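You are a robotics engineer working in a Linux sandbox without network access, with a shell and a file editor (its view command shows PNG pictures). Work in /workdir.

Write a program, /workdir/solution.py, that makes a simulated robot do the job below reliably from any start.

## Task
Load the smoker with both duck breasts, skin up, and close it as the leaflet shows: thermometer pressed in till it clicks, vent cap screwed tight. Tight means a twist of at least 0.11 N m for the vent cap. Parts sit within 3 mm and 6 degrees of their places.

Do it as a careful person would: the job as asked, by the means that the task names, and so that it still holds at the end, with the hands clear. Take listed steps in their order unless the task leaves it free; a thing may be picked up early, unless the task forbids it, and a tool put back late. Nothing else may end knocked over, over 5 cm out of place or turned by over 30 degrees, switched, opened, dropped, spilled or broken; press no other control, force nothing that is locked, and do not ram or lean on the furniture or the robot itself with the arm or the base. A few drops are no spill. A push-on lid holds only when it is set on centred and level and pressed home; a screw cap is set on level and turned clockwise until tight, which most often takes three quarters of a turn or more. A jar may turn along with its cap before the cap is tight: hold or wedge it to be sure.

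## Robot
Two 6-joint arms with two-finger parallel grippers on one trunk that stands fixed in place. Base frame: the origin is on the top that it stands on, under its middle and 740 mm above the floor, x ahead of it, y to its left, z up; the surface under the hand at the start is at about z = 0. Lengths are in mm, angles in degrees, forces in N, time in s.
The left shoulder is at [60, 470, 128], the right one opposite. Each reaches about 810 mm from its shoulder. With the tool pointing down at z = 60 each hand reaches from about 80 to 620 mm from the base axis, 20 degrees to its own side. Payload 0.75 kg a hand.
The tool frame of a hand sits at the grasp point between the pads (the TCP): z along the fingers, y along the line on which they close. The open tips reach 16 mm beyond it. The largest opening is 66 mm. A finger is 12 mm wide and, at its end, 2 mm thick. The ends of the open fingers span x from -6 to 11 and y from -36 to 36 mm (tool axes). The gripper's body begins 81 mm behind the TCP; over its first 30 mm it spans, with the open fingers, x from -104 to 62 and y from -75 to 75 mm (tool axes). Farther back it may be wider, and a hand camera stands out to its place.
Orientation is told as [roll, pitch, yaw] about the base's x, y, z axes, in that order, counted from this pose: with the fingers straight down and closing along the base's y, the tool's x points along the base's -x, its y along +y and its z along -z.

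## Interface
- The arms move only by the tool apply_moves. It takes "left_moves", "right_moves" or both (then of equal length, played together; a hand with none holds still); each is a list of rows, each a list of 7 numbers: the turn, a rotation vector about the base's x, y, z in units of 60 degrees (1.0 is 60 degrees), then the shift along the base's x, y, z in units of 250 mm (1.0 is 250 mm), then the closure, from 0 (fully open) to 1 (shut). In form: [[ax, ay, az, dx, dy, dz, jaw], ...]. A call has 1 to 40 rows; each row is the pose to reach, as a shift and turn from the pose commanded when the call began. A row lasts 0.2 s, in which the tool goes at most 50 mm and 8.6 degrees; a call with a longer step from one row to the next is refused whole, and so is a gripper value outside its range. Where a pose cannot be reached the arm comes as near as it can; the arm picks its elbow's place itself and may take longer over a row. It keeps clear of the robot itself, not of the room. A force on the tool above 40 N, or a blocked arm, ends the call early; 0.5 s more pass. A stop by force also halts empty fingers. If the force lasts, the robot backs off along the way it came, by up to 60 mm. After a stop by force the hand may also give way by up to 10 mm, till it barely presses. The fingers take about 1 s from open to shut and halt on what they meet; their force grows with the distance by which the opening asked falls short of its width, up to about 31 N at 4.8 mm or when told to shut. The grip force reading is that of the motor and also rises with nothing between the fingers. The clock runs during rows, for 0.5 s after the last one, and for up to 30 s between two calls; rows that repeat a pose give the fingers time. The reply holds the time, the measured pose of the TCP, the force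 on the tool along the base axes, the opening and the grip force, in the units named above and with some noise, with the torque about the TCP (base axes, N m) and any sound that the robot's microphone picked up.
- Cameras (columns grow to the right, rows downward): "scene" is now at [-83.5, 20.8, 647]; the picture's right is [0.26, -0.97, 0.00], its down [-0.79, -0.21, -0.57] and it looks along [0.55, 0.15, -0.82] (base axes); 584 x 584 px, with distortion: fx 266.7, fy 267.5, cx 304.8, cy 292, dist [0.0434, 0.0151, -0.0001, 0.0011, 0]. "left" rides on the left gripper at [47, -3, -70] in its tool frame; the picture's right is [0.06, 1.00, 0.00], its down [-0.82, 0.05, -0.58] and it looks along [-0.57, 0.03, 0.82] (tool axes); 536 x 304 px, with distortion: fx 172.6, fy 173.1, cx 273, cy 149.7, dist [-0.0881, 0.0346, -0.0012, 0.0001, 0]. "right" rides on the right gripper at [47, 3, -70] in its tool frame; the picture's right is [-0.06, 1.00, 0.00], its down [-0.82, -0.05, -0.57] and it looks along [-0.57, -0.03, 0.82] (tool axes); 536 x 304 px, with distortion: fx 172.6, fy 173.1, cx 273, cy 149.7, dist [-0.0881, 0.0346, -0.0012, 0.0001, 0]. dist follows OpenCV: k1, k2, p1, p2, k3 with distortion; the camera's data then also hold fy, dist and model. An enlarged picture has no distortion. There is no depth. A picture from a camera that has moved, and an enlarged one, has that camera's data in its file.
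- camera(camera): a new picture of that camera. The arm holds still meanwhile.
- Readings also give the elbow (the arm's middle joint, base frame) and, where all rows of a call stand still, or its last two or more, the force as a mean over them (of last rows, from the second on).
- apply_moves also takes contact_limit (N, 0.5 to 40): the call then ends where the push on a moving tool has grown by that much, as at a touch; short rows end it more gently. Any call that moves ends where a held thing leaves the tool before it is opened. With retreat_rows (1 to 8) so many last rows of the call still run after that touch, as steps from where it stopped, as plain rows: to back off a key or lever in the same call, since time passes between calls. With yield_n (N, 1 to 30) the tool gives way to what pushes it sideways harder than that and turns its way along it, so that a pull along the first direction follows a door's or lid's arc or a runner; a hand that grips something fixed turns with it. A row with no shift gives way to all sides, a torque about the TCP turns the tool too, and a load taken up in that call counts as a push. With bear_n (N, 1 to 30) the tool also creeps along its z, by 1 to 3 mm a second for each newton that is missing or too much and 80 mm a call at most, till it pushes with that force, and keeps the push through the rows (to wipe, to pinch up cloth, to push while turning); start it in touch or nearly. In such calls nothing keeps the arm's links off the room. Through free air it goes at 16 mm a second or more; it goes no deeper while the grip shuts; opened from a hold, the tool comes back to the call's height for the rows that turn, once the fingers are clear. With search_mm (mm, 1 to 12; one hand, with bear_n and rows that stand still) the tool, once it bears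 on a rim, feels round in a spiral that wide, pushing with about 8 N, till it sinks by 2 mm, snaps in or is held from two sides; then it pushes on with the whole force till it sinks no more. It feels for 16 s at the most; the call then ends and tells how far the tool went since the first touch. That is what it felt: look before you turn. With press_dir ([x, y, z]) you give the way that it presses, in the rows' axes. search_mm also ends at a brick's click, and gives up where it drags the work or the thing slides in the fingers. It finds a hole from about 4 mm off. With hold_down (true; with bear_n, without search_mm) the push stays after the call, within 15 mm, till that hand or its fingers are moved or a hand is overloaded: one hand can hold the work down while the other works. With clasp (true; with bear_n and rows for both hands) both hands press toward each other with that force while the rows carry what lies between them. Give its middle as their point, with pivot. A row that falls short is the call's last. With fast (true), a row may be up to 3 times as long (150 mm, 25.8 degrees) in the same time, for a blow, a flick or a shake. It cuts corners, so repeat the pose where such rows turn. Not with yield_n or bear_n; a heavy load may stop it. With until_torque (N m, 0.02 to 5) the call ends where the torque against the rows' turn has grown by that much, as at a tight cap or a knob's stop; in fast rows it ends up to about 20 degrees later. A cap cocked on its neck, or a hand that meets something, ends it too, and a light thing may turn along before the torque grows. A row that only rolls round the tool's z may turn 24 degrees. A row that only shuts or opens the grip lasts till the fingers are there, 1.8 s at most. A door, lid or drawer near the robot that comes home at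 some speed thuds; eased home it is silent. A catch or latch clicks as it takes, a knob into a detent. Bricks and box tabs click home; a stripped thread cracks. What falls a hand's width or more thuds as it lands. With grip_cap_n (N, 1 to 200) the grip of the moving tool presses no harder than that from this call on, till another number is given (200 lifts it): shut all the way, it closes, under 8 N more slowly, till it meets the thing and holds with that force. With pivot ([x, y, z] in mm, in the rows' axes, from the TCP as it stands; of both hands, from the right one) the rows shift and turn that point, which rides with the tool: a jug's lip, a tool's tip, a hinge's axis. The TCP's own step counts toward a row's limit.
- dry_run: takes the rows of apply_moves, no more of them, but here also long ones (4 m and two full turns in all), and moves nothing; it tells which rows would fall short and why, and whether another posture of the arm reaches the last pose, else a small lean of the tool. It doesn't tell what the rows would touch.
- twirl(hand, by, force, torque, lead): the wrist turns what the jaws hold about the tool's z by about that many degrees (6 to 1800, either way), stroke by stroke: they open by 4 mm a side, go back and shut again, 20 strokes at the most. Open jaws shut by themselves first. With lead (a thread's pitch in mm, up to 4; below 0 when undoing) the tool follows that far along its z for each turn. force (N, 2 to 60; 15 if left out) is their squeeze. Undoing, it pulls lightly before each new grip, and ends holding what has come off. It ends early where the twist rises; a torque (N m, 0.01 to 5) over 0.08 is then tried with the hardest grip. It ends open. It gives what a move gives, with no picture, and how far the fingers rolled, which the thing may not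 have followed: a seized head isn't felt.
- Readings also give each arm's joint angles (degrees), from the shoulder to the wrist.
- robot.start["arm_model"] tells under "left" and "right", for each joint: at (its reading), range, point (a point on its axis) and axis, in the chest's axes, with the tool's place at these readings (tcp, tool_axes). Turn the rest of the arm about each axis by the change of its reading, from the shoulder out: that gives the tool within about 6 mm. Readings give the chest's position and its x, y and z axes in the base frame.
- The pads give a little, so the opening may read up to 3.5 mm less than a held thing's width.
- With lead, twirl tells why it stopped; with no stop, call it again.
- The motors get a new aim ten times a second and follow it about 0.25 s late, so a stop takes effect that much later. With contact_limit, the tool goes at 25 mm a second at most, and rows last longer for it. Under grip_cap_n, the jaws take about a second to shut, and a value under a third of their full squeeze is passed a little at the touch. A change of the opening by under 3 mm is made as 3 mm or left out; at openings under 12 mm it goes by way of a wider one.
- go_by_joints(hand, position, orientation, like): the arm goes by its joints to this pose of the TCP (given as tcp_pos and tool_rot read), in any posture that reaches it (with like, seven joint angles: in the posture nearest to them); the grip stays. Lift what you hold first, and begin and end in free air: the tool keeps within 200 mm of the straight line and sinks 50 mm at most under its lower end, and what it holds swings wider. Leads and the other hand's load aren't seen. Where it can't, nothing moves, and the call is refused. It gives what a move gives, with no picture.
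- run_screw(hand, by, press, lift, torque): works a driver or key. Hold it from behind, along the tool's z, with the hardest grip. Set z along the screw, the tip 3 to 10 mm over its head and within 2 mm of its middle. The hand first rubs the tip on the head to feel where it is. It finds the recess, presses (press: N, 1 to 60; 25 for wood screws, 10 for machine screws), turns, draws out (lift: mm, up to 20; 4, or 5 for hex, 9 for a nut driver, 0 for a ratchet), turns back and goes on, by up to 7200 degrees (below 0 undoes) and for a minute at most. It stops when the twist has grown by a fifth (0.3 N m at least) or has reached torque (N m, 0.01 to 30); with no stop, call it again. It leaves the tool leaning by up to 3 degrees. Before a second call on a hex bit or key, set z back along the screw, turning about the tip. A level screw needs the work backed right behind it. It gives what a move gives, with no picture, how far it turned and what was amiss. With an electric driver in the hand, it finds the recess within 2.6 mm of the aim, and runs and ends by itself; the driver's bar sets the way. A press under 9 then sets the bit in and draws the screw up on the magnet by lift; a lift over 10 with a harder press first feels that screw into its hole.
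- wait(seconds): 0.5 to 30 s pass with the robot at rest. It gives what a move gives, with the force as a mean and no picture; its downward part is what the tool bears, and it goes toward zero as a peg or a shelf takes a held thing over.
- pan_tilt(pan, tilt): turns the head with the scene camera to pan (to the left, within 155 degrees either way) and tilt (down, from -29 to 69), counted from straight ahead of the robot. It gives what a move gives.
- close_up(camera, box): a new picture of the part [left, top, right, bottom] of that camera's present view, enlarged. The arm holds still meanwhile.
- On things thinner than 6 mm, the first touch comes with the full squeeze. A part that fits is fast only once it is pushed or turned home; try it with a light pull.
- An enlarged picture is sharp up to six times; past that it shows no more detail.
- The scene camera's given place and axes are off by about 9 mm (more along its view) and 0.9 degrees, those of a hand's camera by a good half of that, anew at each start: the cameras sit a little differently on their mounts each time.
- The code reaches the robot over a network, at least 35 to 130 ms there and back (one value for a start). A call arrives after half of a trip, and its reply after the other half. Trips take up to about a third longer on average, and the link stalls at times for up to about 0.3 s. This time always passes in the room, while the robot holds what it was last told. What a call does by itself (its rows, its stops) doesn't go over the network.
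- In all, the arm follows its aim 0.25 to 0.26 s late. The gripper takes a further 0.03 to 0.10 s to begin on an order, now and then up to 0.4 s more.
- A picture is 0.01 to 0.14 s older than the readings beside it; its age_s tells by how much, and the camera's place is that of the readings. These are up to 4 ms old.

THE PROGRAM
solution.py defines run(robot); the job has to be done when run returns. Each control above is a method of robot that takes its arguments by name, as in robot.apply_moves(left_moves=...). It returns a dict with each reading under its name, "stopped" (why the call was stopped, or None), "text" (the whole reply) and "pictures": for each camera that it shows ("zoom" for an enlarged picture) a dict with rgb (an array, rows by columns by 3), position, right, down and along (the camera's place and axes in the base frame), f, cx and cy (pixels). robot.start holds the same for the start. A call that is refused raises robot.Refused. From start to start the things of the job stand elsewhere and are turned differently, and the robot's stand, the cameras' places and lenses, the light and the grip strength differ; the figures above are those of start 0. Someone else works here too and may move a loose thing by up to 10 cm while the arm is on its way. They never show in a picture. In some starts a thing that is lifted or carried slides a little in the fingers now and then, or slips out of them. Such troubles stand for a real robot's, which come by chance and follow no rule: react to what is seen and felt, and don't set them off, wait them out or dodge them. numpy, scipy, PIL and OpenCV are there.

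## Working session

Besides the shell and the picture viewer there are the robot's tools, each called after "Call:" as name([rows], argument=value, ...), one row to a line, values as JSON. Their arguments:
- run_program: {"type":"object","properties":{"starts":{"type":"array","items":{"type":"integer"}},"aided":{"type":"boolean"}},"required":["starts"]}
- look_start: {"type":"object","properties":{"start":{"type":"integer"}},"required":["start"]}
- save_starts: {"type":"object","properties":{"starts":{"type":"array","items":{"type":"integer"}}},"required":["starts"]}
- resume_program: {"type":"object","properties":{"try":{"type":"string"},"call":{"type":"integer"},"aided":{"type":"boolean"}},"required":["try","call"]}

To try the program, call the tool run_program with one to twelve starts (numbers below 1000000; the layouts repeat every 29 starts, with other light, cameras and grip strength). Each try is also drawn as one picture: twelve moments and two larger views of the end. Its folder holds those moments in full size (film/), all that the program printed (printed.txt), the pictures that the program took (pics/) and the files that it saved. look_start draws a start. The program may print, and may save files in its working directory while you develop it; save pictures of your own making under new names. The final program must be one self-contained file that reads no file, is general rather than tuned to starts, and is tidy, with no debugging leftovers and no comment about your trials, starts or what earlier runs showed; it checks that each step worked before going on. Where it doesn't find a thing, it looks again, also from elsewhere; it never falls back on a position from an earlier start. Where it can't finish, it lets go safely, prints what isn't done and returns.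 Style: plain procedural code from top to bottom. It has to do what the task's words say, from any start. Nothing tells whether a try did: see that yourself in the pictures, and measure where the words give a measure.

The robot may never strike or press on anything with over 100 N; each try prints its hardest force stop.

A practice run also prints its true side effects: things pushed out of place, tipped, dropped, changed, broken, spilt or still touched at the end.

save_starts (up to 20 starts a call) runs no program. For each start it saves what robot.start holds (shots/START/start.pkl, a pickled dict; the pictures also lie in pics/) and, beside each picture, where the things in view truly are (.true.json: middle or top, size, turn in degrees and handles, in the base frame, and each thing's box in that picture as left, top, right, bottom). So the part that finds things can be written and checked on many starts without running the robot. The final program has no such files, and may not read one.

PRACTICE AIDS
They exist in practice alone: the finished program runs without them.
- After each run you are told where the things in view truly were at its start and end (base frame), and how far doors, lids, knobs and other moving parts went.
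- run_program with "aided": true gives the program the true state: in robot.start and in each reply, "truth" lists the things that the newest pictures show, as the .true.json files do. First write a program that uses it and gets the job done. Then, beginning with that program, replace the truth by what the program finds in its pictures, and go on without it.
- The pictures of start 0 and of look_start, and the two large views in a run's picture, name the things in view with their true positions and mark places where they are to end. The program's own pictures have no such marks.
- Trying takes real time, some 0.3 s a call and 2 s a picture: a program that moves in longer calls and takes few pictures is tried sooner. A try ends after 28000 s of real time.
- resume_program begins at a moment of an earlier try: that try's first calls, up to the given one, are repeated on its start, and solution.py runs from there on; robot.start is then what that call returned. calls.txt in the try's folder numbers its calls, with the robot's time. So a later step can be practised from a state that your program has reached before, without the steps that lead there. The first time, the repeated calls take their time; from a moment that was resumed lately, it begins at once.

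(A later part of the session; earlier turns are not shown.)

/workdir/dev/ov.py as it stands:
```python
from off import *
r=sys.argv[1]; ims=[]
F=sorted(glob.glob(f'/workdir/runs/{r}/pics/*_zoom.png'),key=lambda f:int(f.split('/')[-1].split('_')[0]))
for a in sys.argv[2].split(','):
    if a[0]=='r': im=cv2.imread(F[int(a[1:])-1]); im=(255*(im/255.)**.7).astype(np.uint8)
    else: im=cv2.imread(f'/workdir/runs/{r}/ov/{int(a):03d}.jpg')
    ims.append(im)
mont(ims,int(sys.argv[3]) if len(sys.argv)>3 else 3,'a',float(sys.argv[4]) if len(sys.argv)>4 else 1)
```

Call:
run_program(starts=[53,82,41,70,45,74], aided=true)

```text
start 53: the program ran to its end; ended at 142 s after 132 calls; force stops 0; side effects: none; picture: runs/013_start53/film.png
truly, at the start (base frame, mm): smoker pan middle [340.0, -12.0, 47.0], turned -13.0 degrees; steel cup middle [216.0, 187.0, 17.0], turned 139.0 degrees; oak chip puck middle [370.0, 174.0, 19.0], turned -56.0 degrees; drip tray middle [291.0, 367.0, 20.0], turned -92.0 degrees; wire rack middle [456.0, 362.0, 37.0], turned -92.0 degrees; duck breast middle [280.0, -315.0, 22.0], turned -85.0 degrees; duck breast middle [280.0, -405.0, 22.0], turned -93.0 degrees; smoker lid middle [443.0, -340.0, 29.0], turned -90.0 degrees; dial thermometer middle [263.0, -480.0, 35.0], turned -90.0 degrees; vent cap middle [153.0, -210.0, 9.0], turned -41.0 degrees; rack board middle [368.0, 320.0, 5.0], turned -92.0 degrees; duck board middle [373.0, -360.0, 22.0], turned -90.0 degrees; smoker leaflet middle [652.0, -11.0, 133.0], turned -90.0 degrees
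truly, at the end (base frame, mm): smoker pan middle [340.0, -11.0, 47.0], turned -13.0 degrees; steel cup middle [216.0, 187.0, 17.0], turned 139.0 degrees; oak chip puck middle [370.0, 173.0, 19.0], turned -56.0 degrees; drip tray middle [342.0, -13.0, 41.0], turned 167.0 degrees; wire rack middle [347.0, -14.0, 62.0], turned 166.0 degrees; duck breast middle [280.0, -315.0, 22.0], turned -85.0 degrees; duck breast middle [280.0, -405.0, 22.0], turned -93.0 degrees; smoker lid middle [443.0, -340.0, 29.0], turned -90.0 degrees; dial thermometer middle [263.0, -480.0, 35.0], turned -90.0 degrees; vent cap middle [153.0, -210.0, 9.0], turned -41.0 degrees; blue tea towel middle [324.0, -639.0, 27.0], its own corners [[218.0, -570.0, 1.0], [353.0, -643.0, 1.0], [464.0, -625.0, 4.0], [229.0, -610.0, 38.0]], 15% lying open; duck board middle [373.0, -360.0, 22.0], turned -90.0 degrees; rack board middle [368.0, 320.0, 5.0], turned -92.0 degrees

start 82: the program ran to its end; ended at 370 s after 237 calls; force stops 0; side effects: none; picture: runs/013_start82/film.png
truly, at the start (base frame, mm): smoker pan middle [340.0, -12.0, 47.0], turned -13.0 degrees; steel cup middle [216.0, 187.0, 17.0], turned 140.0 degrees; oak chip puck middle [370.0, 174.0, 19.0], turned -56.0 degrees; drip tray middle [291.0, 367.0, 20.0], turned -92.0 degrees; wire rack middle [456.0, 362.0, 37.0], turned -92.0 degrees; duck breast middle [280.0, -315.0, 22.0], turned -85.0 degrees; duck breast middle [280.0, -405.0, 22.0], turned -93.0 degrees; smoker lid middle [443.0, -340.0, 29.0], turned -90.0 degrees; dial thermometer middle [263.0, -480.0, 35.0], turned -90.0 degrees; vent cap middle [153.0, -210.0, 9.0], turned -41.0 degrees; rack board middle [368.0, 320.0, 5.0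], turned -92.0 degrees; smoker leaflet middle [652.0, -11.0, 133.0], turned -90.0 degrees; duck board middle [373.0, -360.0, 22.0], turned -90.0 degrees
truly, at the end (base frame, mm): smoker pan middle [341.0, 22.0, 47.0], turned -17.0 degrees; steel cup middle [216.0, 187.0, 17.0], turned 140.0 degrees; oak chip puck middle [370.0, 174.0, 19.0], turned -56.0 degrees; drip tray middle [291.0, 367.0, 20.0], turned -92.0 degrees; wire rack middle [456.0, 362.0, 37.0], turned -92.0 degrees; duck breast middle [280.0, -315.0, 22.0], turned -85.0 degrees; duck breast middle [280.0, -405.0, 22.0], turned -93.0 degrees; smoker lid middle [344.0, -9.0, 114.0], turned -12.0 degrees; dial thermometer middle [440.0, -30.0, 116.0], turned -38.0 degrees; vent cap middle [263.0, 8.0, 121.0], turned 23.0 degrees; blue tea towel middle [324.0, -639.0, 27.0], its own corners [[218.0, -569.0, 1.0], [353.0, -643.0, 1.0], [464.0, -625.0, 4.0], [230.0, -610.0, 38.0]], 15% lying open; duck board middle [373.0, -360.0, 22.0], turned -90.0 degrees; rack board middle [368.0, 320.0, 5.0], turned -92.0 degrees

start 41: the program ran to its end; ended at 126 s after 97 calls; force stops 0; side effects: none; picture: runs/013_start41/film.png
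truly, at the start (base frame, mm): smoker pan middle [351.0, 14.0, 47.0], turned -18.0 degrees; steel cup middle [236.0, 225.0, 17.0], turned -103.0 degrees; oak chip puck middle [404.0, 232.0, 19.0], turned -96.0 degrees; drip tray middle [288.0, 395.0, 20.0], turned -89.0 degrees; wire rack middle [453.0, 399.0, 37.0], turned -89.0 degrees; duck breast middle [280.0, -265.0, 22.0], turned -85.0 degrees; duck breast middle [280.0, -355.0, 22.0], turned -93.0 degrees; smoker lid middle [443.0, -290.0, 29.0], turned -90.0 degrees; dial thermometer middle [263.0, -430.0, 35.0], turned -90.0 degrees; vent cap middle [125.0, -333.0, 9.0], turned -83.0 degrees; duck board middle [373.0, -310.0, 22.0], turned -90.0 degrees; smoker leaflet middle [643.0, 20.0, 133.0], turned -90.0 degrees; rack board middle [367.0, 352.0, 5.0], turned -89.0 degrees
truly, at the end (base frame, mm): smoker pan middle [350.0, 14.0, 47.0], turned -18.0 degrees; steel cup middle [236.0, 225.0, 17.0], turned -103.0 degrees; oak chip puck middle [404.0, 232.0, 19.0], turned -96.0 degrees; drip tray middle [351.0, 13.0, 41.0], turned 162.0 degrees; wire rack middle [444.0, 358.0, 37.0], turned -101.0 degrees; duck breast middle [280.0, -265.0, 22.0], turned -85.0 degrees; duck breast middle [280.0, -355.0, 22.0], turned -93.0 degrees; smoker lid middle [443.0, -290.0, 29.0], turned -90.0 degrees; dial thermometer middle [263.0, -430.0, 35.0], turned -90.0 degrees; vent cap middle [125.0, -333.0, 9.0], turned -83.0 degrees; blue tea towel middle [324.0, -589.0, 27.0], its own corners [[218.0, -519.0, 1.0], [353.0, -593.0, 1.0], [464.0, -575.0, 4.0], [230.0, -560.0, 38.0]], 15% lying open; rack board middle [367.0, 352.0, 5.0], turned -89.0 degrees; duck board middle [373.0, -310.0, 22.0], turned -90.0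 degrees

start 70: the program ran to its end; ended at 270 s after 284 calls; force stops 0; side effects: none; picture: runs/013_start70/film.png
truly, at the start (base frame, mm): smoker pan middle [351.0, 14.0, 47.0], turned -18.0 degrees; steel cup middle [236.0, 225.0, 17.0], turned -103.0 degrees; oak chip puck middle [404.0, 232.0, 19.0], turned -96.0 degrees; drip tray middle [288.0, 395.0, 20.0], turned -89.0 degrees; wire rack middle [453.0, 399.0, 37.0], turned -89.0 degrees; duck breast middle [280.0, -265.0, 22.0], turned -85.0 degrees; duck breast middle [280.0, -355.0, 22.0], turned -93.0 degrees; smoker lid middle [443.0, -290.0, 29.0], turned -90.0 degrees; dial thermometer middle [263.0, -430.0, 35.0], turned -90.0 degrees; vent cap middle [125.0, -333.0, 9.0], turned -83.0 degrees; duck board middle [373.0, -310.0, 22.0], turned -90.0 degrees; rack board middle [367.0, 352.0, 5.0], turned -89.0 degrees; smoker leaflet middle [643.0, 20.0, 133.0], turned -90.0 degrees
truly, at the end (base frame, mm): smoker pan middle [359.0, 22.0, 47.0], turned -15.0 degrees; steel cup middle [236.0, 225.0, 17.0], turned -103.0 degrees; oak chip puck middle [404.0, 232.0, 19.0], turned -96.0 degrees; drip tray middle [288.0, 395.0, 20.0], turned -89.0 degrees; wire rack middle [453.0, 399.0, 37.0], turned -89.0 degrees; duck breast middle [280.0, -264.0, 22.0], turned -85.0 degrees; duck breast middle [280.0, -354.0, 22.0], turned -93.0 degrees; smoker lid middle [358.0, 22.0, 107.0], turned -15.0 degrees; dial thermometer middle [453.0, -3.0, 111.0], turned -41.0 degrees; vent cap middle [125.0, -333.0, 9.0], turned -83.0 degrees; blue tea towel middle [324.0, -589.0, 27.0], its own corners [[218.0, -519.0, 1.0], [353.0, -593.0, 1.0], [464.0, -575.0, 4.0], [230.0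, -560.0, 38.0]], 15% lying open; rack board middle [367.0, 352.0, 5.0], turned -89.0 degrees; duck board middle [373.0, -309.0, 22.0], turned -90.0 degrees

start 45: the program ran to its end; ended at 341 s after 345 calls; force stops 0; side effects: none; picture: runs/013_start45/film.png
truly, at the start (base frame, mm): smoker pan middle [328.0, 140.0, 47.0], turned -10.0 degrees; steel cup middle [220.0, 311.0, 17.0], turned -12.0 degrees; oak chip puck middle [335.0, 345.0, 19.0], turned 84.0 degrees; drip tray middle [293.0, 505.0, 20.0], turned -91.0 degrees; wire rack middle [458.0, 502.0, 37.0], turned -91.0 degrees; duck breast middle [280.0, -165.0, 22.0], turned -85.0 degrees; duck breast middle [165.0, -265.0, 13.0], turned -5.0 degrees; smoker lid middle [443.0, -190.0, 29.0], turned -90.0 degrees; dial thermometer middle [263.0, -330.0, 35.0], turned -90.0 degrees; vent cap middle [166.0, -87.0, 9.0], turned 41.0 degrees; duck board middle [373.0, -210.0, 22.0], turned -90.0 degrees; smoker leaflet middle [642.0, 140.0, 133.0], turned -90.0 degrees; rack board middle [371.0, 459.0, 5.0], turned -91.0 degrees
truly, at the end (base frame, mm): smoker pan middle [328.0, 140.0, 47.0], turned -10.0 degrees; steel cup middle [220.0, 311.0, 17.0], turned -12.0 degrees; oak chip puck middle [335.0, 345.0, 19.0], turned 84.0 degrees; drip tray middle [328.0, 141.0, 41.0], turned 170.0 degrees; wire rack middle [331.0, 142.0, 62.0], turned 171.0 degrees; duck breast middle [282.0, 153.0, 75.0], turned -11.0 degrees; duck breast middle [380.0, 136.0, 75.0], turned 168.0 degrees; smoker lid middle [443.0, -190.0, 29.0], turned -90.0 degrees; dial thermometer middle [263.0, -330.0, 35.0], turned -90.0 degrees; vent cap middle [166.0, -87.0, 9.0], turned 41.0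 degrees; blue tea towel middle [324.0, -489.0, 27.0], its own corners [[218.0, -419.0, 1.0], [353.0, -493.0, 1.0], [464.0, -475.0, 4.0], [230.0, -460.0, 38.0]], 15% lying open; rack board middle [371.0, 459.0, 5.0], turned -91.0 degrees; duck board middle [373.0, -210.0, 22.0], turned -90.0 degrees

start 74: the program ran to its end; ended at 323 s after 125 calls; force stops 0; side effects: none; picture: runs/013_start74/film.png
truly, at the start (base frame, mm): smoker pan middle [328.0, 140.0, 47.0], turned -10.0 degrees; steel cup middle [220.0, 311.0, 17.0], turned -12.0 degrees; oak chip puck middle [335.0, 345.0, 19.0], turned 84.0 degrees; drip tray middle [294.0, 505.0, 20.0], turned -91.0 degrees; wire rack middle [459.0, 502.0, 37.0], turned -91.0 degrees; duck breast middle [280.0, -165.0, 22.0], turned -85.0 degrees; duck breast middle [165.0, -265.0, 13.0], turned -5.0 degrees; smoker lid middle [443.0, -190.0, 29.0], turned -90.0 degrees; dial thermometer middle [263.0, -330.0, 35.0], turned -90.0 degrees; vent cap middle [166.0, -87.0, 9.0], turned 41.0 degrees; duck board middle [373.0, -210.0, 22.0], turned -90.0 degrees; rack board middle [371.0, 459.0, 5.0], turned -91.0 degrees; smoker leaflet middle [642.0, 140.0, 133.0], turned -90.0 degrees
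truly, at the end (base frame, mm): smoker pan middle [328.0, 140.0, 47.0], turned -10.0 degrees; steel cup middle [220.0, 311.0, 17.0], turned -12.0 degrees; oak chip puck middle [335.0, 345.0, 19.0], turned 84.0 degrees; drip tray middle [294.0, 505.0, 20.0], turned -91.0 degrees; wire rack middle [459.0, 502.0, 37.0], turned -91.0 degrees; duck breast middle [280.0, -165.0, 22.0], turned -85.0 degrees; duck breast middle [165.0, -265.0, 13.0], turned -5.0 degrees; smoker lid middle [443.0, -203.0, 29.0], turned -93.0 degrees; dial thermometer middle [434.0, -302.0, 33.0], turned -84.0 degrees; vent cap middle [447.0, -115.0, 32.0], turned 135.0 degrees; blue tea towel middle [324.0, -489.0, 27.0], its own corners [[218.0, -420.0, 1.0], [353.0, -493.0, 1.0], [464.0, -475.0, 4.0], [229.0, -460.0, 38.0]], 15% lying open; rack board middle [371.0, 459.0, 5.0], turned -91.0 degrees; duck board middle [373.0, -210.0, 22.0], turned -90.0 degrees
```

```bash
cd /workdir/runs; grep -v "see#.* ok" 013_start70/log.txt | cut -c1-900 | tail -75
```

```text
[196]   off thermometer 6.0 18.2 2.6 xy 101.6 6.8 F [6.4, 6.8, 19.5]
[198]   see#65 s thermometer FAIL q0.00 n0 m0.0 d 0.0 0.0 0.0 0.0 0.0 0.0
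[198]   off thermometer 2.0 40.7 0.3 xy 101.2 2.1 F [-11.5, -13.0, -5.2]
[201]   see#67 s thermometer FAIL q0.00 n0 m0.0 d 0.0 0.0 0.0 0.0 0.0 0.0
[201]   off thermometer 0.7 38.5 0.2 xy 100.2 1.1 F [8.9, 8.6, -0.4]
[205]   see#68 r thermometer FAIL q0.23 n61 m0.9 d 0.3 0.0 0.8 0.0 0.2 -0.0
[205]   see#69 s thermometer FAIL q0.00 n0 m0.0 d 0.0 0.0 0.0 0.0 0.0 0.0
[205]   off thermometer 7.7 18.7 2.6 xy 101.5 8.4 F [8.3, 6.3, 20.1]
[208]   see#70 r thermometer FAIL q0.42 n70 m2.0 d -0.6 -0.0 2.0 0.3 0.8 -0.1
[208]   see#71 s thermometer FAIL q0.00 n0 m0.0 d 0.0 0.0 0.0 0.0 0.0 0.0
[208]   off thermometer 1.6 38.2 0.4 xy 101.1 1.0 F [-1.4, -2.1, -7.6]
[215]   see#72 r thermometer FAIL q0.41 n69 m1.8 d 0.2 -0.0 2.1 0.4 0.1 -0.0
[215]   see#73 s thermometer FAIL q0.00 n0 m0.0 d 0.0 0.0 0.0 0.0 0.0 0.0
[215]   off thermometer 0.9 38.3 0.5 xy 99.5 0.1 F [13.0, 14.2, 1.6]
[222]   see#75 s thermometer FAIL q0.00 n0 m0.0 d 0.0 0.0 0.0 0.0 0.0 0.0
[222]   off thermometer 1.2 41.3 0.6 xy 99.3 2.1 F [3.3, 3.5, -3.9]
[229]   see#77 s thermometer FAIL q0.00 n0 m0.0 d 0.0 0.0 0.0 0.0 0.0 0.0
[229]   off thermometer 2.2 38.4 0.8 xy 98.4 2.8 F [13.7, 15.5, 3.0]
[235]   see#79 s thermometer FAIL q0.00 n0 m0.0 d 0.0 0.0 0.0 0.0 0.0 0.0
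[235]   off thermometer 0.5 39.0 0.8 xy 100.0 1.1 F [14.1, 14.4, 3.2]
[239]   see#81 s thermometer FAIL q0.00 n0 m0.0 d 0.0 0.0 0.0 0.0 0.0 0.0
[239]   off thermometer 4.3 13.2 1.6 xy 99.9 5.3 F [2.6, 4.0, 14.0]
[248]   see#82 r lid FAIL q0.12 n97 m1.3 d -2.7 -0.4 -0.1 -0.1 0.1 0.2
[248]   see#82 r thermometer FAIL q0.33 n67 m1.0 d 0.5 -0.1 -0.1 0.1 1.1 -0.1
[248]   see#83 s lid FAIL q0.35 n194 m2.8 d 0.5 -0.1 0.3 0.0 0.2 0.1
[248]   see#83 s thermometer FAIL q0.00 n0 m0.0 d 0.0 0.0 0.0 0.0 0.0 0.0
[248]   off thermometer 0.6 38.1 0.6 xy 98.9 1.2 F [-13.8, -13.4, -7.3]
[250]   see#84 r lid FAIL q0.12 n97 m0.7 d -1.0 -0.5 0.1 -0.1 0.0 0.1
[250]   see#84 r thermometer FAIL q0.36 n66 m1.0 d 0.9 0.0 -0.1 0.1 1.4 -0.0
[250]   see#85 s lid FAIL q0.26 n187 m1.2 d -0.2 0.0 -0.1 -0.0 -0.1 0.0
[250]   see#85 s thermometer FAIL q0.00 n0 m0.0 d 0.0 0.0 0.0 0.0 0.0 0.0
[250]   off thermometer 0.3 37.2 0.4 xy 99.8 0.8 F [-5.6, -3.8, -2.7]
[250]   see#86 r lid FAIL q0.13 n99 m0.7 d -0.9 0.8 1.0 0.2 0.1 0.0
[250]   see#86 r thermometer FAIL q0.37 n65 m0.8 d 0.7 -0.1 -0.1 0.2 1.5 -0.1
[250]   see#87 s lid FAIL q0.24 n187 m1.3 d -0.2 0.1 -0.2 -0.0 -0.1 0.0
[250]   see#87 s thermometer FAIL q0.00 n0 m0.0 d 0.0 0.0 0.0 0.0 0.0 0.0
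[250]   off thermometer 0.3 37.2 0.4 xy 99.8 0.8 F [-5.6, -3.8, -2.7]
[250]   see#88 r lid FAIL q0.13 n98 m0.8 d -0.7 0.6 1.3 0.2 0.0 0.0
[250]   see#88 r thermometer FAIL q0.36 n65 m0.8 d 0.8 -0.1 0.2 0.2 1.4 -0.1
[250]   see#89 s lid FAIL q0.25 n184 m1.3 d -0.2 0.2 -0.1 -0.0 -0.1 0.0
[250]   see#89 s thermometer FAIL q0.00 n0 m0.0 d 0.0 0.0 0.0 0.0 0.0 0.0
[250]   off thermometer 0.3 37.2 0.4 xy 99.8 0.8 F [-5.6, -3.8, -2.7]
[250]   see#90 r lid FAIL q0.14 n99 m0.8 d -0.9 0.7 1.1 0.2 0.1 0.0
[250]   see#90 r thermometer FAIL q0.35 n68 m0.7 d 1.0 -0.0 -0.1 0.1 1.3 -0.0
[250]   see#91 s lid FAIL q0.25 n187 m1.3 d -0.2 0.1 -0.1 -0.0 -0.1 0.0
[250]   see#91 s thermometer FAIL q0.00 n0 m0.0 d 0.0 0.0 0.0 0.0 0.0 0.0
[250]   off thermometer 0.3 37.2 0.4 xy 99.8 0.8 F [-5.6, -3.8, -2.7]
[250] put ['thermometer', 'lid'] False
[254] REPLY t: 254.5 | right_tcp_pos: [450.5, -14.9, 138.5] | right_tool_rot: [5.5, -24.3, 50.3] | right_wrist_force: [-14.7, -18.4, 2.8] | right_mean force: [-9.71, -11.04, -1.2] | right_moment: [-0.24, 0.39, 0.01] | right_width: 41.7 | right_gripper_force: 16.7 | right joints allow a turn about the tool's z of: [180.0, -160.0]
[254]   see#92 r lid FAIL q0.39 n79 m2.2 d 3.1 1.0 2.9 0.4 0.0 -0.4
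[254]   see#93 s lid FAIL q0.32 n176 m1.1 d -0.1 0.0 -0.1 -0.0 -0.1 0.0
[254]   see#93 s thermometer FAIL q0.00 n0 m0.0 d 0.0 0.0 0.0 0.0 0.0 0.0
[254]   off thermometer 5.7 20.6 1.7 xy 103.4 5.3 F [-14.7, -18.4, 2.8]
[257] REPLY t: 257.1 | right_tcp_pos: [460.8, -1.6, 124.4] | right_tool_rot: [5.3, -26.0, 50.5] | right_wrist_force: [-16.8, -20.3, 11.3] | right_mean force: [-14.69, -18.31, 7.34] | right_moment: [-0.35, 0.03, -0.01] | right_width: 36.7 | right_gripper_force: 15.2 | right joints allow a turn about the tool's z of: [180.0, -160.0]
[257]   see#94 r lid FAIL q0.15 n62 m2.2 d 1.5 2.6 3.1 0.7 -0.2 -0.1
[257]   see#94 r thermometer FAIL q0.27 n49 m1.2 d -0.2 0.5 3.0 -0.6 0.1 0.1
[257]   see#95 s lid FAIL q0.21 n198 m0.6 d 0.1 0.1 0.1 -0.0 0.0 0.0
[257]   see#95 s thermometer FAIL q0.00 n0 m0.0 d 0.0 0.0 0.0 0.0 0.0 0.0
[257]   off thermometer 23.5 6.7 3.0 xy 109.1 22.5 F [-16.8, -20.3, 11.3]
[260] REPLY t: 259.7 | right_tcp_pos: [473.4, 13.0, 122.4] | right_tool_rot: [5.4, -29.0, 49.8] | right_wrist_force: [-19.6, -27.5, 21.4] | right_mean force: [-17.89, -23.96, 18.53] | right_moment: [0.02, 0.45, 0.27] | right_width: 35.9 | right_gripper_force: 14.9 | right joints allow a turn about the tool's z of: [180.0, -170.0]
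[260]   see#96 r lid FAIL q0.13 n49 m0.4 d 0.5 -0.5 -0.4 -0.1 0.0 -0.1
[260]   see#96 r thermometer FAIL q0.32 n49 m1.2 d -0.3 0.5 4.8 -0.2 0.2 0.0
[260]   see#97 s lid FAIL q0.11 n217 m0.2 d 0.0 -0.0 -0.0 0.0 -0.0 0.0
[260]   see#97 s thermometer FAIL q0.00 n0 m0.0 d 0.0 0.0 0.0 0.0 0.0 0.0
[260]   off thermometer 45.1 4.9 5.8 xy 116.7 42.8 F [-19.6, -27.5, 21.4]
[262]   jaw r 54 -> 53.0 F0.0 moved 6.2 -1.9 -0.1
[265]   jaw r 66 -> 65.5 F0.1 moved 1.6 -0.7 -0.3
[265]   see#98 r lid FAIL q0.13 n45 m0.8 d 1.2 0.6 1.2 0.2 -0.1 -0.1
[265]   see#98 r thermometer FAIL q0.15 n87 m0.6 d -1.4 -1.1 -0.6 0.3 0.0 0.1
[265]   off thermometer 45.1 4.9 5.8 xy 116.7 42.8 F 
[270]   see#99 s lid FAIL q0.13 n219 m0.6 d 0.1 0.1 0.1 -0.0 -0.0 -0.0
[270]   see#99 s thermometer FAIL q0.10 n98 m1.5 d -0.3 1.7 0.7 -2.4 -0.2 0.1
[270]   off thermometer 45.1 4.9 5.8 xy 116.7 42.8 F 
[270] TRUE lid -1.0 -0.3 87.5 yaw -0 tilt 0
[270] TRUE thermometer 97.3 0.2 86.0 yaw -26 tilt 0
```

```bash
cd /workdir/runs; grep -v "see#.* ok" 013_start53/log.txt | cut -c1-200 | tail -42
```

```text
[83]   see#27 l pan FAIL q0.00 n0 m0.0 d 0.0 0.0 0.0 0.0 0.0 0.0
[83]   see#27 l tray FAIL q0.47 n63 m1.4 d 1.2 0.3 -1.6 -0.1 0.2 -0.3
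[83]   off tray 1.6 3.5 0.5 xy 1.2 -1.1 F [4.3, -6.1, 14.6]
[87]   see#29 l pan FAIL q0.00 n0 m0.0 d 0.0 0.0 0.0 0.0 0.0 0.0
[87]   see#29 l tray FAIL q0.46 n65 m1.6 d 1.2 0.3 -2.0 -0.1 0.8 -0.3
[87]   off tray 0.1 3.8 0.4 xy 0.0 -0.1 F [-6.9, 14.0, -0.1]
[88]   see#31 l pan FAIL q0.00 n0 m0.0 d 0.0 0.0 0.0 0.0 0.0 0.0
[88]   see#31 l tray FAIL q0.47 n63 m1.2 d 1.4 0.1 -1.3 0.0 0.1 -0.2
[88]   off tray 2.4 3.1 0.6 xy 1.5 -1.9 F [3.6, -3.4, 13.5]
[90]   see#33 l pan FAIL q0.00 n0 m0.0 d 0.0 0.0 0.0 0.0 0.0 0.0
[90]   see#33 l tray FAIL q0.47 n64 m1.5 d 1.3 0.2 -1.6 -0.2 1.5 -0.0
[90]   off tray 0.9 5.8 0.6 xy -0.2 -0.9 F [7.4, -12.0, -5.4]
[93]   see#35 l pan FAIL q0.00 n0 m0.0 d 0.0 0.0 0.0 0.0 0.0 0.0
[93]   off tray 1.9 3.0 1.1 xy -1.2 -1.4 F [-3.6, 6.5, 7.1]
[96]   see#37 l pan FAIL q0.00 n0 m0.0 d 0.0 0.0 0.0 0.0 0.0 0.0
[96]   off tray 0.7 3.7 0.7 xy -0.3 -0.6 F [-5.3, 11.7, -0.8]
[98]   see#39 l pan FAIL q0.00 n0 m0.0 d 0.0 0.0 0.0 0.0 0.0 0.0
[98]   see#39 l tray FAIL q0.45 n63 m0.3 d 0.1 -0.0 -0.1 -0.0 -0.1 0.1
[98]   off tray 2.0 3.0 0.4 xy 1.2 -1.6 F [-8.8, 12.8, 2.2]
[98] put ['tray', 'pan'] False
[99]   jaw l 28 -> 27.8 F0.0 moved 0.7 0.7 -3.5
[103]   jaw l 66 -> 66.0 F0.0 moved 0.9 0.6 2.1
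[103]   off tray 3.0 1.4 0.6 xy 0.2 -3.0 F 
[103]   off tray 3.1 0.6 0.4 xy 0.3 -3.1 F 
[108]   off tray 2.2 0.8 0.1 xy 1.0 -2.0 F 
[108] TRUE tray 2.4 -1.5 30.5 yaw 180 tilt 0
[108] WAY rack left 1.0542525404711525 12.780766203268831
[113]   jaw l 35 -> 34.8 F0.1 moved 2.1 -0.9 -0.0
[120]   jaw l 0 -> 11.2 F32.7 moved 0.7 -0.4 0.0
[121] take ['rack', 'left'] True
[132]   STOP stopped in row 1 (left hand): the held thing left the tool; the commanded pose is now the measured one
[132] put ['rack', 'pan'] False
[133]   jaw l 21 -> 21.0 F0.1 moved 0.2 -0.0 0.0
[136]   jaw l 66 -> 65.6 F0.0 moved -0.0 0.0 0.5
[136]   see#49 l rack FAIL q0.32 n170 m1.7 d -1.0 0.4 -1.3 1.1 2.5 -0.5
[136]   off rack 1.1 70.7 0.4 xy 0.6 -0.9 F 
[136]   off rack 6.7 4.4 0.4 xy 6.7 -0.3 F 
[142]   off rack 6.8 4.4 0.7 xy 6.8 -0.7 F 
[142] TRUE tray 2.4 -1.5 30.5 yaw 180 tilt 0
[142] TRUE rack 7.5 -1.3 34.0 yaw 179 tilt 0
[142] no way duck1
[142] no way duck2
```

```bash
cd /workdir/runs; grep -v "see#.* ok" 013_start70/log.txt | cut -c1-170 | head -48; echo; grep -v "see#.* ok" 013_start82/log.txt | cut -c1-600 | grep -v "off\|jaw\|see#" | head -40; echo;  grep -v "see#.* ok" 013_start74/log.txt | cut -c1-700 | grep -v "off\|jaw\|see#" | head -40
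```

```text
[7]   jaw l 26 -> 26.1 F0.0 moved -0.2 0.2 -0.1
[9]   jaw l 66 -> 65.9 F0.0 moved -0.1 0.0 -0.0
[9] calibrate_fingers ['left'] True
[11]   jaw r 26 -> 26.1 F0.2 moved -0.6 0.0 0.1
[12]   jaw r 66 -> 65.9 F0.1 moved -0.5 -0.1 0.1
[12] calibrate_fingers ['right'] True
[12] [np.True_]
[37] WAY lid right 4.0298286144106275 16.000000000000018
[42]   jaw r 61 -> 60.8 F0.0 moved 0.4 1.2 -0.4
[50]   jaw r 0 -> 35.5 F28.0 moved 0.3 0.3 0.5
[52] take ['lid', 'right'] True
[53]   jaw l 66 -> 65.9 F0.1 moved -0.1 0.0 -0.0
[58] show lid 0.5442659944086816 [-47.2 -15.9 129.8 -88.5  40.  108.3]
[63] show lid inf [ -45.3   -4.4  141.4 -125.8   60.2  149.9]
[66]   see#23 l lid FAIL q0.80 n9 m0.5 d -0.1 0.2 1.4 0.1 -0.1 -0.0
[83]   see#27 r pan FAIL q0.00 n0 m0.0 d 0.0 0.0 0.0 0.0 0.0 0.0
[83]   off lid 1.6 16.7 0.7 xy -1.3 -1.0 F [-9.1, -13.4, -7.7]
[85]   see#29 r pan FAIL q0.00 n0 m0.0 d 0.0 0.0 0.0 0.0 0.0 0.0
[85]   off lid 0.4 20.1 0.6 xy 0.1 0.4 F [-10.9, -17.2, -9.7]
[93]   see#31 r pan FAIL q0.00 n0 m0.0 d 0.0 0.0 0.0 0.0 0.0 0.0
[93]   off lid 2.7 11.1 0.5 xy -2.5 -1.0 F [-6.2, -8.7, -5.9]
[99]   see#33 r pan FAIL q0.00 n0 m0.0 d 0.0 0.0 0.0 0.0 0.0 0.0
[99]   off lid 0.4 7.6 0.5 xy -0.1 -0.3 F [-9.5, -14.9, -6.6]
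[101]   see#35 r pan FAIL q0.00 n0 m0.0 d 0.0 0.0 0.0 0.0 0.0 0.0
[101]   off lid 1.8 4.6 1.0 xy 0.6 1.7 F [10.7, 14.4, -1.6]
[105]   see#37 r pan FAIL q0.00 n0 m0.0 d 0.0 0.0 0.0 0.0 0.0 0.0
[105]   off lid 0.5 11.8 0.7 xy -0.5 0.1 F [13.9, 19.9, -1.7]
[108]   see#39 r pan FAIL q0.00 n0 m0.0 d 0.0 0.0 0.0 0.0 0.0 0.0
[108]   off lid 1.2 0.1 0.4 xy 0.9 0.8 F [-0.5, 0.6, 5.2]
[108] put ['lid', 'pan'] True
[109]   jaw r 47 -> 47.6 F0.0 moved 0.3 0.6 -0.2
[112]   jaw r 66 -> 65.9 F0.0 moved 0.4 0.2 2.2
[112]   off lid 0.7 -0.0 0.5 xy 0.3 0.7 F 
[117]   off lid 1.2 -0.0 0.4 xy 0.8 0.9 F 
[117] TRUE lid 1.0 0.3 87.5 yaw -0 tilt 0
[117] no way cap
[117] WAY thermometer right 2.507297014460366 24.00000000000002
[122]   jaw r 66 -> 65.9 F0.1 moved -0.3 0.5 -1.1
[129]   jaw r 0 -> 42.5 F16.6 moved 1.3 -0.2 0.9
[131] take ['thermometer', 'right'] True
[132]   jaw l 66 -> 65.9 F0.0 moved 0.0 -0.0 0.1
[136] show thermometer 0.5488075442631206 [-55.6  -6.2 120.4 -92.6  32.3 109.1]
[142] show thermometer inf [ -54.     0.4  130.6 -131.4   51.6  149. ]
[162]   see#51 s thermometer FAIL q0.00 n0 m0.0 d 0.0 0.0 0.0 0.0 0.0 0.0
[162]   off thermometer 0.9 47.5 0.6 xy 100.0 0.4 F [-13.1, -14.1, -4.5]
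[170]   see#53 s thermometer FAIL q0.00 n0 m0.0 d 0.0 0.0 0.0 0.0 0.0 0.0
[170]   off thermometer 2.2 37.9 0.4 xy 101.5 1.6 F [12.3, 12.4, 0.4]
[177]   see#55 s thermometer FAIL q0.00 n0 m0.0 d 0.0 0.0 0.0 0.0 0.0 0.0

[9] calibrate_fingers ['left'] True
[13] calibrate_fingers ['right'] True
[13] [np.True_]
[38] WAY lid right 0.5238596973827516 8.000000000000027
[56] take ['lid', 'right'] True
[61] show lid 0.5278747315718441 [-47.3 -15.9 129.7 -88.2  39.8 107.9]
[67] show lid inf [ -45.3   -4.5  141.3 -125.8   59.8  149.7]
[105] put ['lid', 'pan'] False
[114] TRUE lid 11.8 -35.1 94.5 yaw 4 tilt 0
[114] WAY cap right 0.16626699611637288 8.537736462515939e-07
[126] take ['cap', 'right'] True
[132] show cap 0.5293289628013257 [-55.7  -6.2 120.3 -92.1  32.  108.6]
[137] show cap inf [ -54.     0.4  130.5 -131.3   51.2  148.8]
[161] put ['cap', 'lid'] True
[161] REPLY t: 196.2 | right_tcp_pos: [249.1, 11.2, 126.2] | right_tool_rot: [-4.9, 5.0, -101.4] | right_wrist_force: [2.7, 8.1, 2.3] | right_moment: [-0.23, 0.1, 0.05] | right_width: 32.8 | right_gripper_force: 14.1 | fingers rolled: 153.0 | strokes: 5 | stopped: the arm has no room for the strokes
[196]   STOP the arm has no room for the strokes
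[196] REPLY t: 239.0 | right_tcp_pos: [252.4, 8.1, 124.8] | right_tool_rot: [-6.1, 3.9, -110.7] | right_wrist_force: [3.8, 8.7, 4.7] | right_moment: [-0.31, 0.07, 0.06] | right_width: 32.4 | right_gripper_force: 14.5 | fingers rolled: 163.0 | strokes: 5 | stopped: the arm has no room for the strokes
[239]   STOP the arm has no room for the strokes
[239] REPLY t: 267.2 | right_tcp_pos: [252.9, 7.5, 125.1] | right_tool_rot: [-7.1, 4.1, -111.4] | right_wrist_force: [2.9, 9.8, 3.5] | right_moment: [-0.27, 0.01, 0.07] | right_width: 32.4 | right_gripper_force: 14.0 | fingers rolled: 3.0 | strokes: 3 | stopped: the arm has no room for the strokes
[267]   STOP the arm has no room for the strokes
[270]   TEXT right hand out of reach, approached as far as the arm can: row 3 (row 3: joint 6 at its end (1 is at the shoulder); short by 12.0 mm and 1.0 degrees)
[278] TRUE lid 7.0 -36.6 94.5 yaw 4 tilt 0
[278] TRUE cap -75.1 -41.8 112.5 yaw 40 tilt 34
[278] WAY thermometer right 1.6164819636823045 15.999999999999995
[295] take ['thermometer', 'right'] True
[301] show thermometer 0.5288994530379523 [-55.7  -6.2 120.3 -92.1  32.  108.6]
[307] show thermometer inf [ -54.     0.4  130.5 -131.3   51.2  148.8]
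[351] put ['thermometer', 'lid'] True
[354] REPLY t: 354.1 | right_tcp_pos: [431.3, -34.4, 149.9] | right_tool_rot: [2.0, -18.4, 47.4] | right_wrist_force: [3.0, 4.7, 8.5] | right_mean force: [5.69, 7.24, 8.45] | right_moment: [-0.3, 0.18, -0.04] | right_width: 42.5 | right_gripper_force: 18.3 | right joints allow a turn about the tool's z of: [170.0, -170.0]
[357] REPLY t: 357.1 | right_tcp_pos: [437.2, -27.9, 144.1] | right_tool_rot: [2.1, -20.4, 47.3] | right_wrist_force: [-4.3, -3.6, 15.0] | right_mean force: [-2.41, -2.2, 12.71] | right_moment: [-0.3, 0.27, -0.02] | right_width: 42.7 | right_gripper_force: 18.8 | right joints allow a turn about the tool's z of: [170.0, -170.0]
[360] REPLY t: 360.0 | right_tcp_pos: [447.9, -15.9, 125.1] | right_tool_rot: [2.4, -22.4, 47.1] | right_wrist_force: [-14.3, -18.5, 22.7] | right_mean force: [-7.13, -9.06, 18.07] | right_moment: [-0.02, 0.72, 0.26] | right_width: 37.6 | right_gripper_force: 17.6 | right joints allow a turn about the tool's z of: [170.0, -170.0]
[369] TRUE lid 11.9 -28.8 94.5 yaw 5 tilt 0
[369] TRUE thermometer 109.9 -20.8 91.0 yaw -21 tilt 0
[369] TRUE cap -70.5 -36.2 112.5 yaw 40 tilt 33

[8] calibrate_fingers ['left'] True
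[11] calibrate_fingers ['right'] True
[11] [np.True_]
[36] no way lid
[36] WAY cap right 0.046764211542715456 0.0
[49] take ['cap', 'right'] True
[53] show cap 0.5342956569734855 [-55.7  -6.2 120.4 -92.3  32.2 108.7]
[59] show cap inf [ -54.     0.4  130.5 -131.3   51.4  148.8]
[82] put ['cap', 'lid'] True
[82] REPLY t: 147.6 | right_tcp_pos: [443.9, -99.0, 37.5] | right_tool_rot: [-2.1, -0.8, -118.3] | right_wrist_force: [0.4, 2.6, 4.8] | right_mean force: [-2.04, 1.46, 5.28] | right_moment: [-0.03, 0.0, 0.01] | right_width: 65.5 | right_gripper_force: 0.0 | fingers rolled: 165.0 | strokes: 5
[148] REPLY t: 214.0 | right_tcp_pos: [452.1, -106.7, 39.7] | right_tool_rot: [-2.2, -2.3, -125.8] | right_wrist_force: [-1.6, -3.1, 0.8] | right_mean force: [-3.52, -3.44, 1.42] | right_moment: [-0.05, -0.08, 0.07] | right_width: 65.5 | right_gripper_force: 0.1 | fingers rolled: 3.0 | strokes: 3
[214] REPLY t: 253.4 | right_tcp_pos: [451.5, -108.1, 42.5] | right_tool_rot: [-1.5, -3.1, -130.5] | right_wrist_force: [-11.2, -10.4, 0.5] | right_moment: [0.16, -0.34, 0.07] | right_width: 31.5 | right_gripper_force: 13.2 | fingers rolled: 72.0 | strokes: 4 | stopped: the arm has no room for the strokes
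[253]   STOP the arm has no room for the strokes
[265] WAY thermometer right 0.038672384937284414 0.0
[277] take ['thermometer', 'right'] True
[282] show thermometer 0.5365700081293757 [-55.7  -6.2 120.4 -92.3  32.2 108.7]
[288] show thermometer inf [ -54.     0.4  130.5 -131.3   51.4  148.8]
[307] put ['thermometer', 'lid'] False
[310] REPLY t: 310.1 | right_tcp_pos: [449.4, -288.3, 75.8] | right_tool_rot: [-2.0, -1.6, 27.2] | right_wrist_force: [-6.1, 1.6, 10.8] | right_mean force: [-5.62, 1.59, 10.72] | right_moment: [-0.1, 0.4, -0.07] | right_width: 42.3 | right_gripper_force: 17.3 | right joints allow a turn about the tool's z of: [170.0, -170.0]
[313] REPLY t: 312.7 | right_tcp_pos: [455.5, -285.0, 72.6] | right_tool_rot: [-1.9, -3.3, 27.3] | right_wrist_force: [1.6, 6.4, 17.9] | right_mean force: [-0.08, 4.93, 16.07] | right_moment: [-0.05, 0.4, -0.1] | right_width: 42.4 | right_gripper_force: 17.4 | right joints allow a turn about the tool's z of: [170.0, -170.0]
[315] REPLY t: 315.3 | right_tcp_pos: [457.8, -291.3, 40.2] | right_tool_rot: [-2.3, -2.9, 27.1] | right_wrist_force: [3.4, 1.5, 9.7] | right_mean force: [-0.74, 1.95, 19.71] | right_moment: [-0.13, 0.37, -0.07] | right_width: 41.7 | right_gripper_force: 12.4 | right joints allow a turn about the tool's z of: [170.0, -170.0]
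```

```bash
cd /workdir/dev; grep "show\|see#" ../runs/013_start82/log.txt | grep -A2 show | grep see | cut -c1-60; python ov.py 013_start82 r20,r22,r23,r24,r26,r27 2 1;  cp ../view/a.png ../view/b.png; grep "see#" ../runs/013_start82/log.txt | sed -n 1,36p | cut -c1-80
```

```text
[67]   see#19 l lid FAIL q0.23 n38 m1.6 d 0.3 -1.3 8.4 -0.2 
[71]   see#23 l lid FAIL q0.00 n0 m0.0 d 0.0 0.0 0.0 0.0 0.0
[87]   see#27 r pan FAIL q0.00 n0 m0.0 d 0.0 0.0 0.0 0.0 0.0
[137]   see#44 l cap ok q0.69 n33 m0.7 d -0.2 1.2 2.0 -0.2 -
[140]   see#45 l cap ok q0.70 n48 m0.6 d 0.1 0.1 0.6 -0.1 -1
[156]   see#46 r lid FAIL q0.40 n36 m0.5 d 1.3 0.1 -0.1 -0.0
[307]   see#62 l thermometer ok q0.77 n71 m1.0 d -0.3 2.3 -1
[309]   see#63 l thermometer ok q0.68 n48 m0.5 d 0.4 1.2 0.1
[327]   see#64 r lid ok q0.54 n59 m2.2 d 1.6 -3.8 -3.6 -0.6 
[13]   see#10 s pan ok q0.73 n344 m2.5 d 0.2 13.1 -10.1 -0.3 -0.3 0.9
[18]   see#11 l pan ok q0.68 n307 m1.3 d 1.0 -4.0 0.6 -0.5 0.1 2.6
[21]   see#12 l pan ok q0.58 n273 m1.1 d -0.1 -0.4 -0.5 -0.4 0.1 -0.1
[30]   see#13 r pan ok q0.65 n311 m1.5 d -8.9 7.3 2.2 1.6 1.4 1.9
[33]   see#14 r pan ok q0.63 n294 m1.2 d -0.9 1.0 -0.0 0.3 0.4 -0.2
[42]   see#15 r lid ok q0.68 n129 m0.5 d 1.6 0.1 -0.7 0.4 0.1 0.6
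[49]   see#16 r lid ok q0.63 n117 m0.2 d -0.3 -0.4 -0.1 -0.1 0.0 0.0
[50]   see#17 r lid ok q0.62 n106 m0.8 d 0.3 -0.3 -0.3 0.1 -0.0 0.2
[56]   see#18 r lid ok q0.60 n80 m0.5 d 0.6 -0.3 0.1 0.5 0.5 -0.0
[67]   see#19 l lid FAIL q0.23 n38 m1.6 d 0.3 -1.3 8.4 -0.2 -1.8 -0.1
[71]   see#23 l lid FAIL q0.00 n0 m0.0 d 0.0 0.0 0.0 0.0 0.0 0.0
[87]   see#27 r pan FAIL q0.00 n0 m0.0 d 0.0 0.0 0.0 0.0 0.0 0.0
[87]   see#27 r lid FAIL q0.40 n81 m1.3 d 0.8 -0.2 0.3 0.1 -2.4 -0.5
[87]   see#28 s pan FAIL q0.23 n87 m1.3 d -0.1 -0.2 0.1 0.3 -0.0 -0.0
[87]   see#28 s lid ok q0.52 n132 m1.9 d -3.1 -2.0 -0.4 -2.3 0.4 0.2
[91]   see#29 r pan FAIL q0.00 n0 m0.0 d 0.0 0.0 0.0 0.0 0.0 0.0
[91]   see#29 r lid FAIL q0.43 n82 m1.9 d 1.4 -0.8 0.3 -0.2 -2.5 -0.2
[91]   see#30 s pan FAIL q0.26 n87 m1.5 d -0.0 -0.1 0.1 0.3 0.0 0.1
[91]   see#30 s lid ok q0.51 n135 m1.2 d -1.2 -0.9 1.0 -0.5 -0.2 -0.1
[97]   see#31 r pan FAIL q0.00 n0 m0.0 d 0.0 0.0 0.0 0.0 0.0 0.0
[97]   see#31 r lid FAIL q0.40 n82 m1.8 d 1.5 -0.9 -0.2 -0.2 -2.3 0.0
[97]   see#32 s pan FAIL q0.15 n82 m0.9 d 0.1 0.2 -0.1 -0.1 0.0 -0.1
[97]   see#32 s lid ok q0.53 n135 m0.8 d -1.0 -0.1 0.6 -0.4 -0.1 0.2
[98]   see#33 r pan FAIL q0.00 n0 m0.0 d 0.0 0.0 0.0 0.0 0.0 0.0
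[98]   see#33 r lid FAIL q0.41 n79 m1.6 d 1.9 -0.5 0.0 -0.1 -1.8 -0.2
[98]   see#34 s pan FAIL q0.13 n84 m1.5 d 0.1 0.4 -0.1 -0.2 -0.0 -0.0
[98]   see#34 s lid ok q0.53 n134 m0.8 d -0.5 0.2 0.8 -0.1 0.2 0.0
[105]   see#35 r pan FAIL q0.00 n0 m0.0 d 0.0 0.0 0.0 0.0 0.0 0.0
[105]   see#35 r lid FAIL q0.41 n82 m1.9 d 2.0 -0.9 -0.7 -0.2 -2.2 -0.0
[105]   see#36 s pan FAIL q0.21 n87 m0.7 d 0.0 -0.0 0.0 0.1 -0.0 0.1
[105]   see#36 s lid ok q0.54 n135 m0.7 d -0.4 -0.6 0.4 -0.3 -0.3 -0.0
[110]   see#37 r pan FAIL q0.00 n0 m0.0 d 0.0 0.0 0.0 0.0 0.0 0.0
[110]   see#37 r lid FAIL q0.41 n142 m2.4 d -0.7 -2.3 -3.3 0.4 4.0 -0.3
[114]   see#38 s pan FAIL q0.15 n87 m1.3 d -0.2 -0.5 0.1 -0.0 -0.0 -0.0
[114]   see#38 s lid ok q0.52 n224 m3.1 d -4.3 -1.9 -3.8 0.1 1.2 -0.1
[118]   see#40 r cap ok q0.75 n60 m1.1 d -3.2 3.6 -0.3 0.9 1.2 0.0
```

View /workdir/view/b.png

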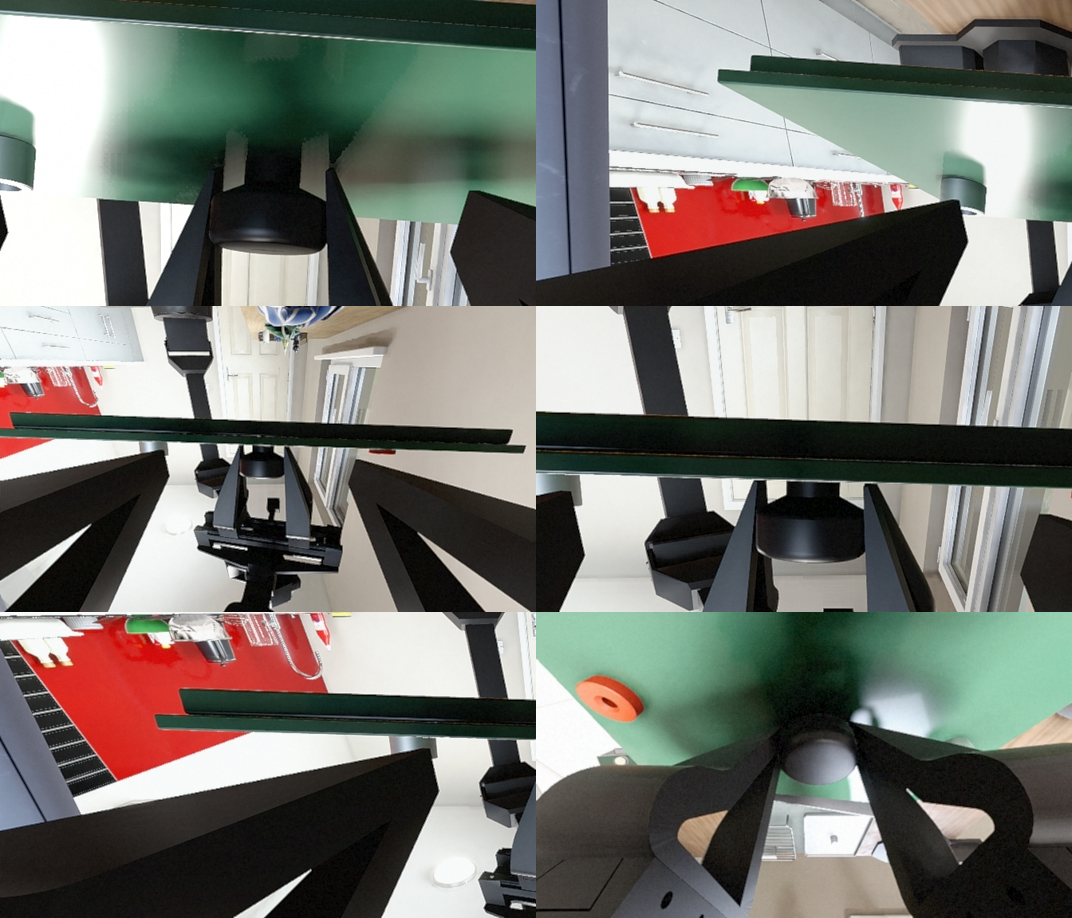

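```bash
cd /workdir/dev; python ov.py 013_start82 r44,r45,r62,r63,r46,r48,r64,r66 2 1
```

```text
(no output)
```

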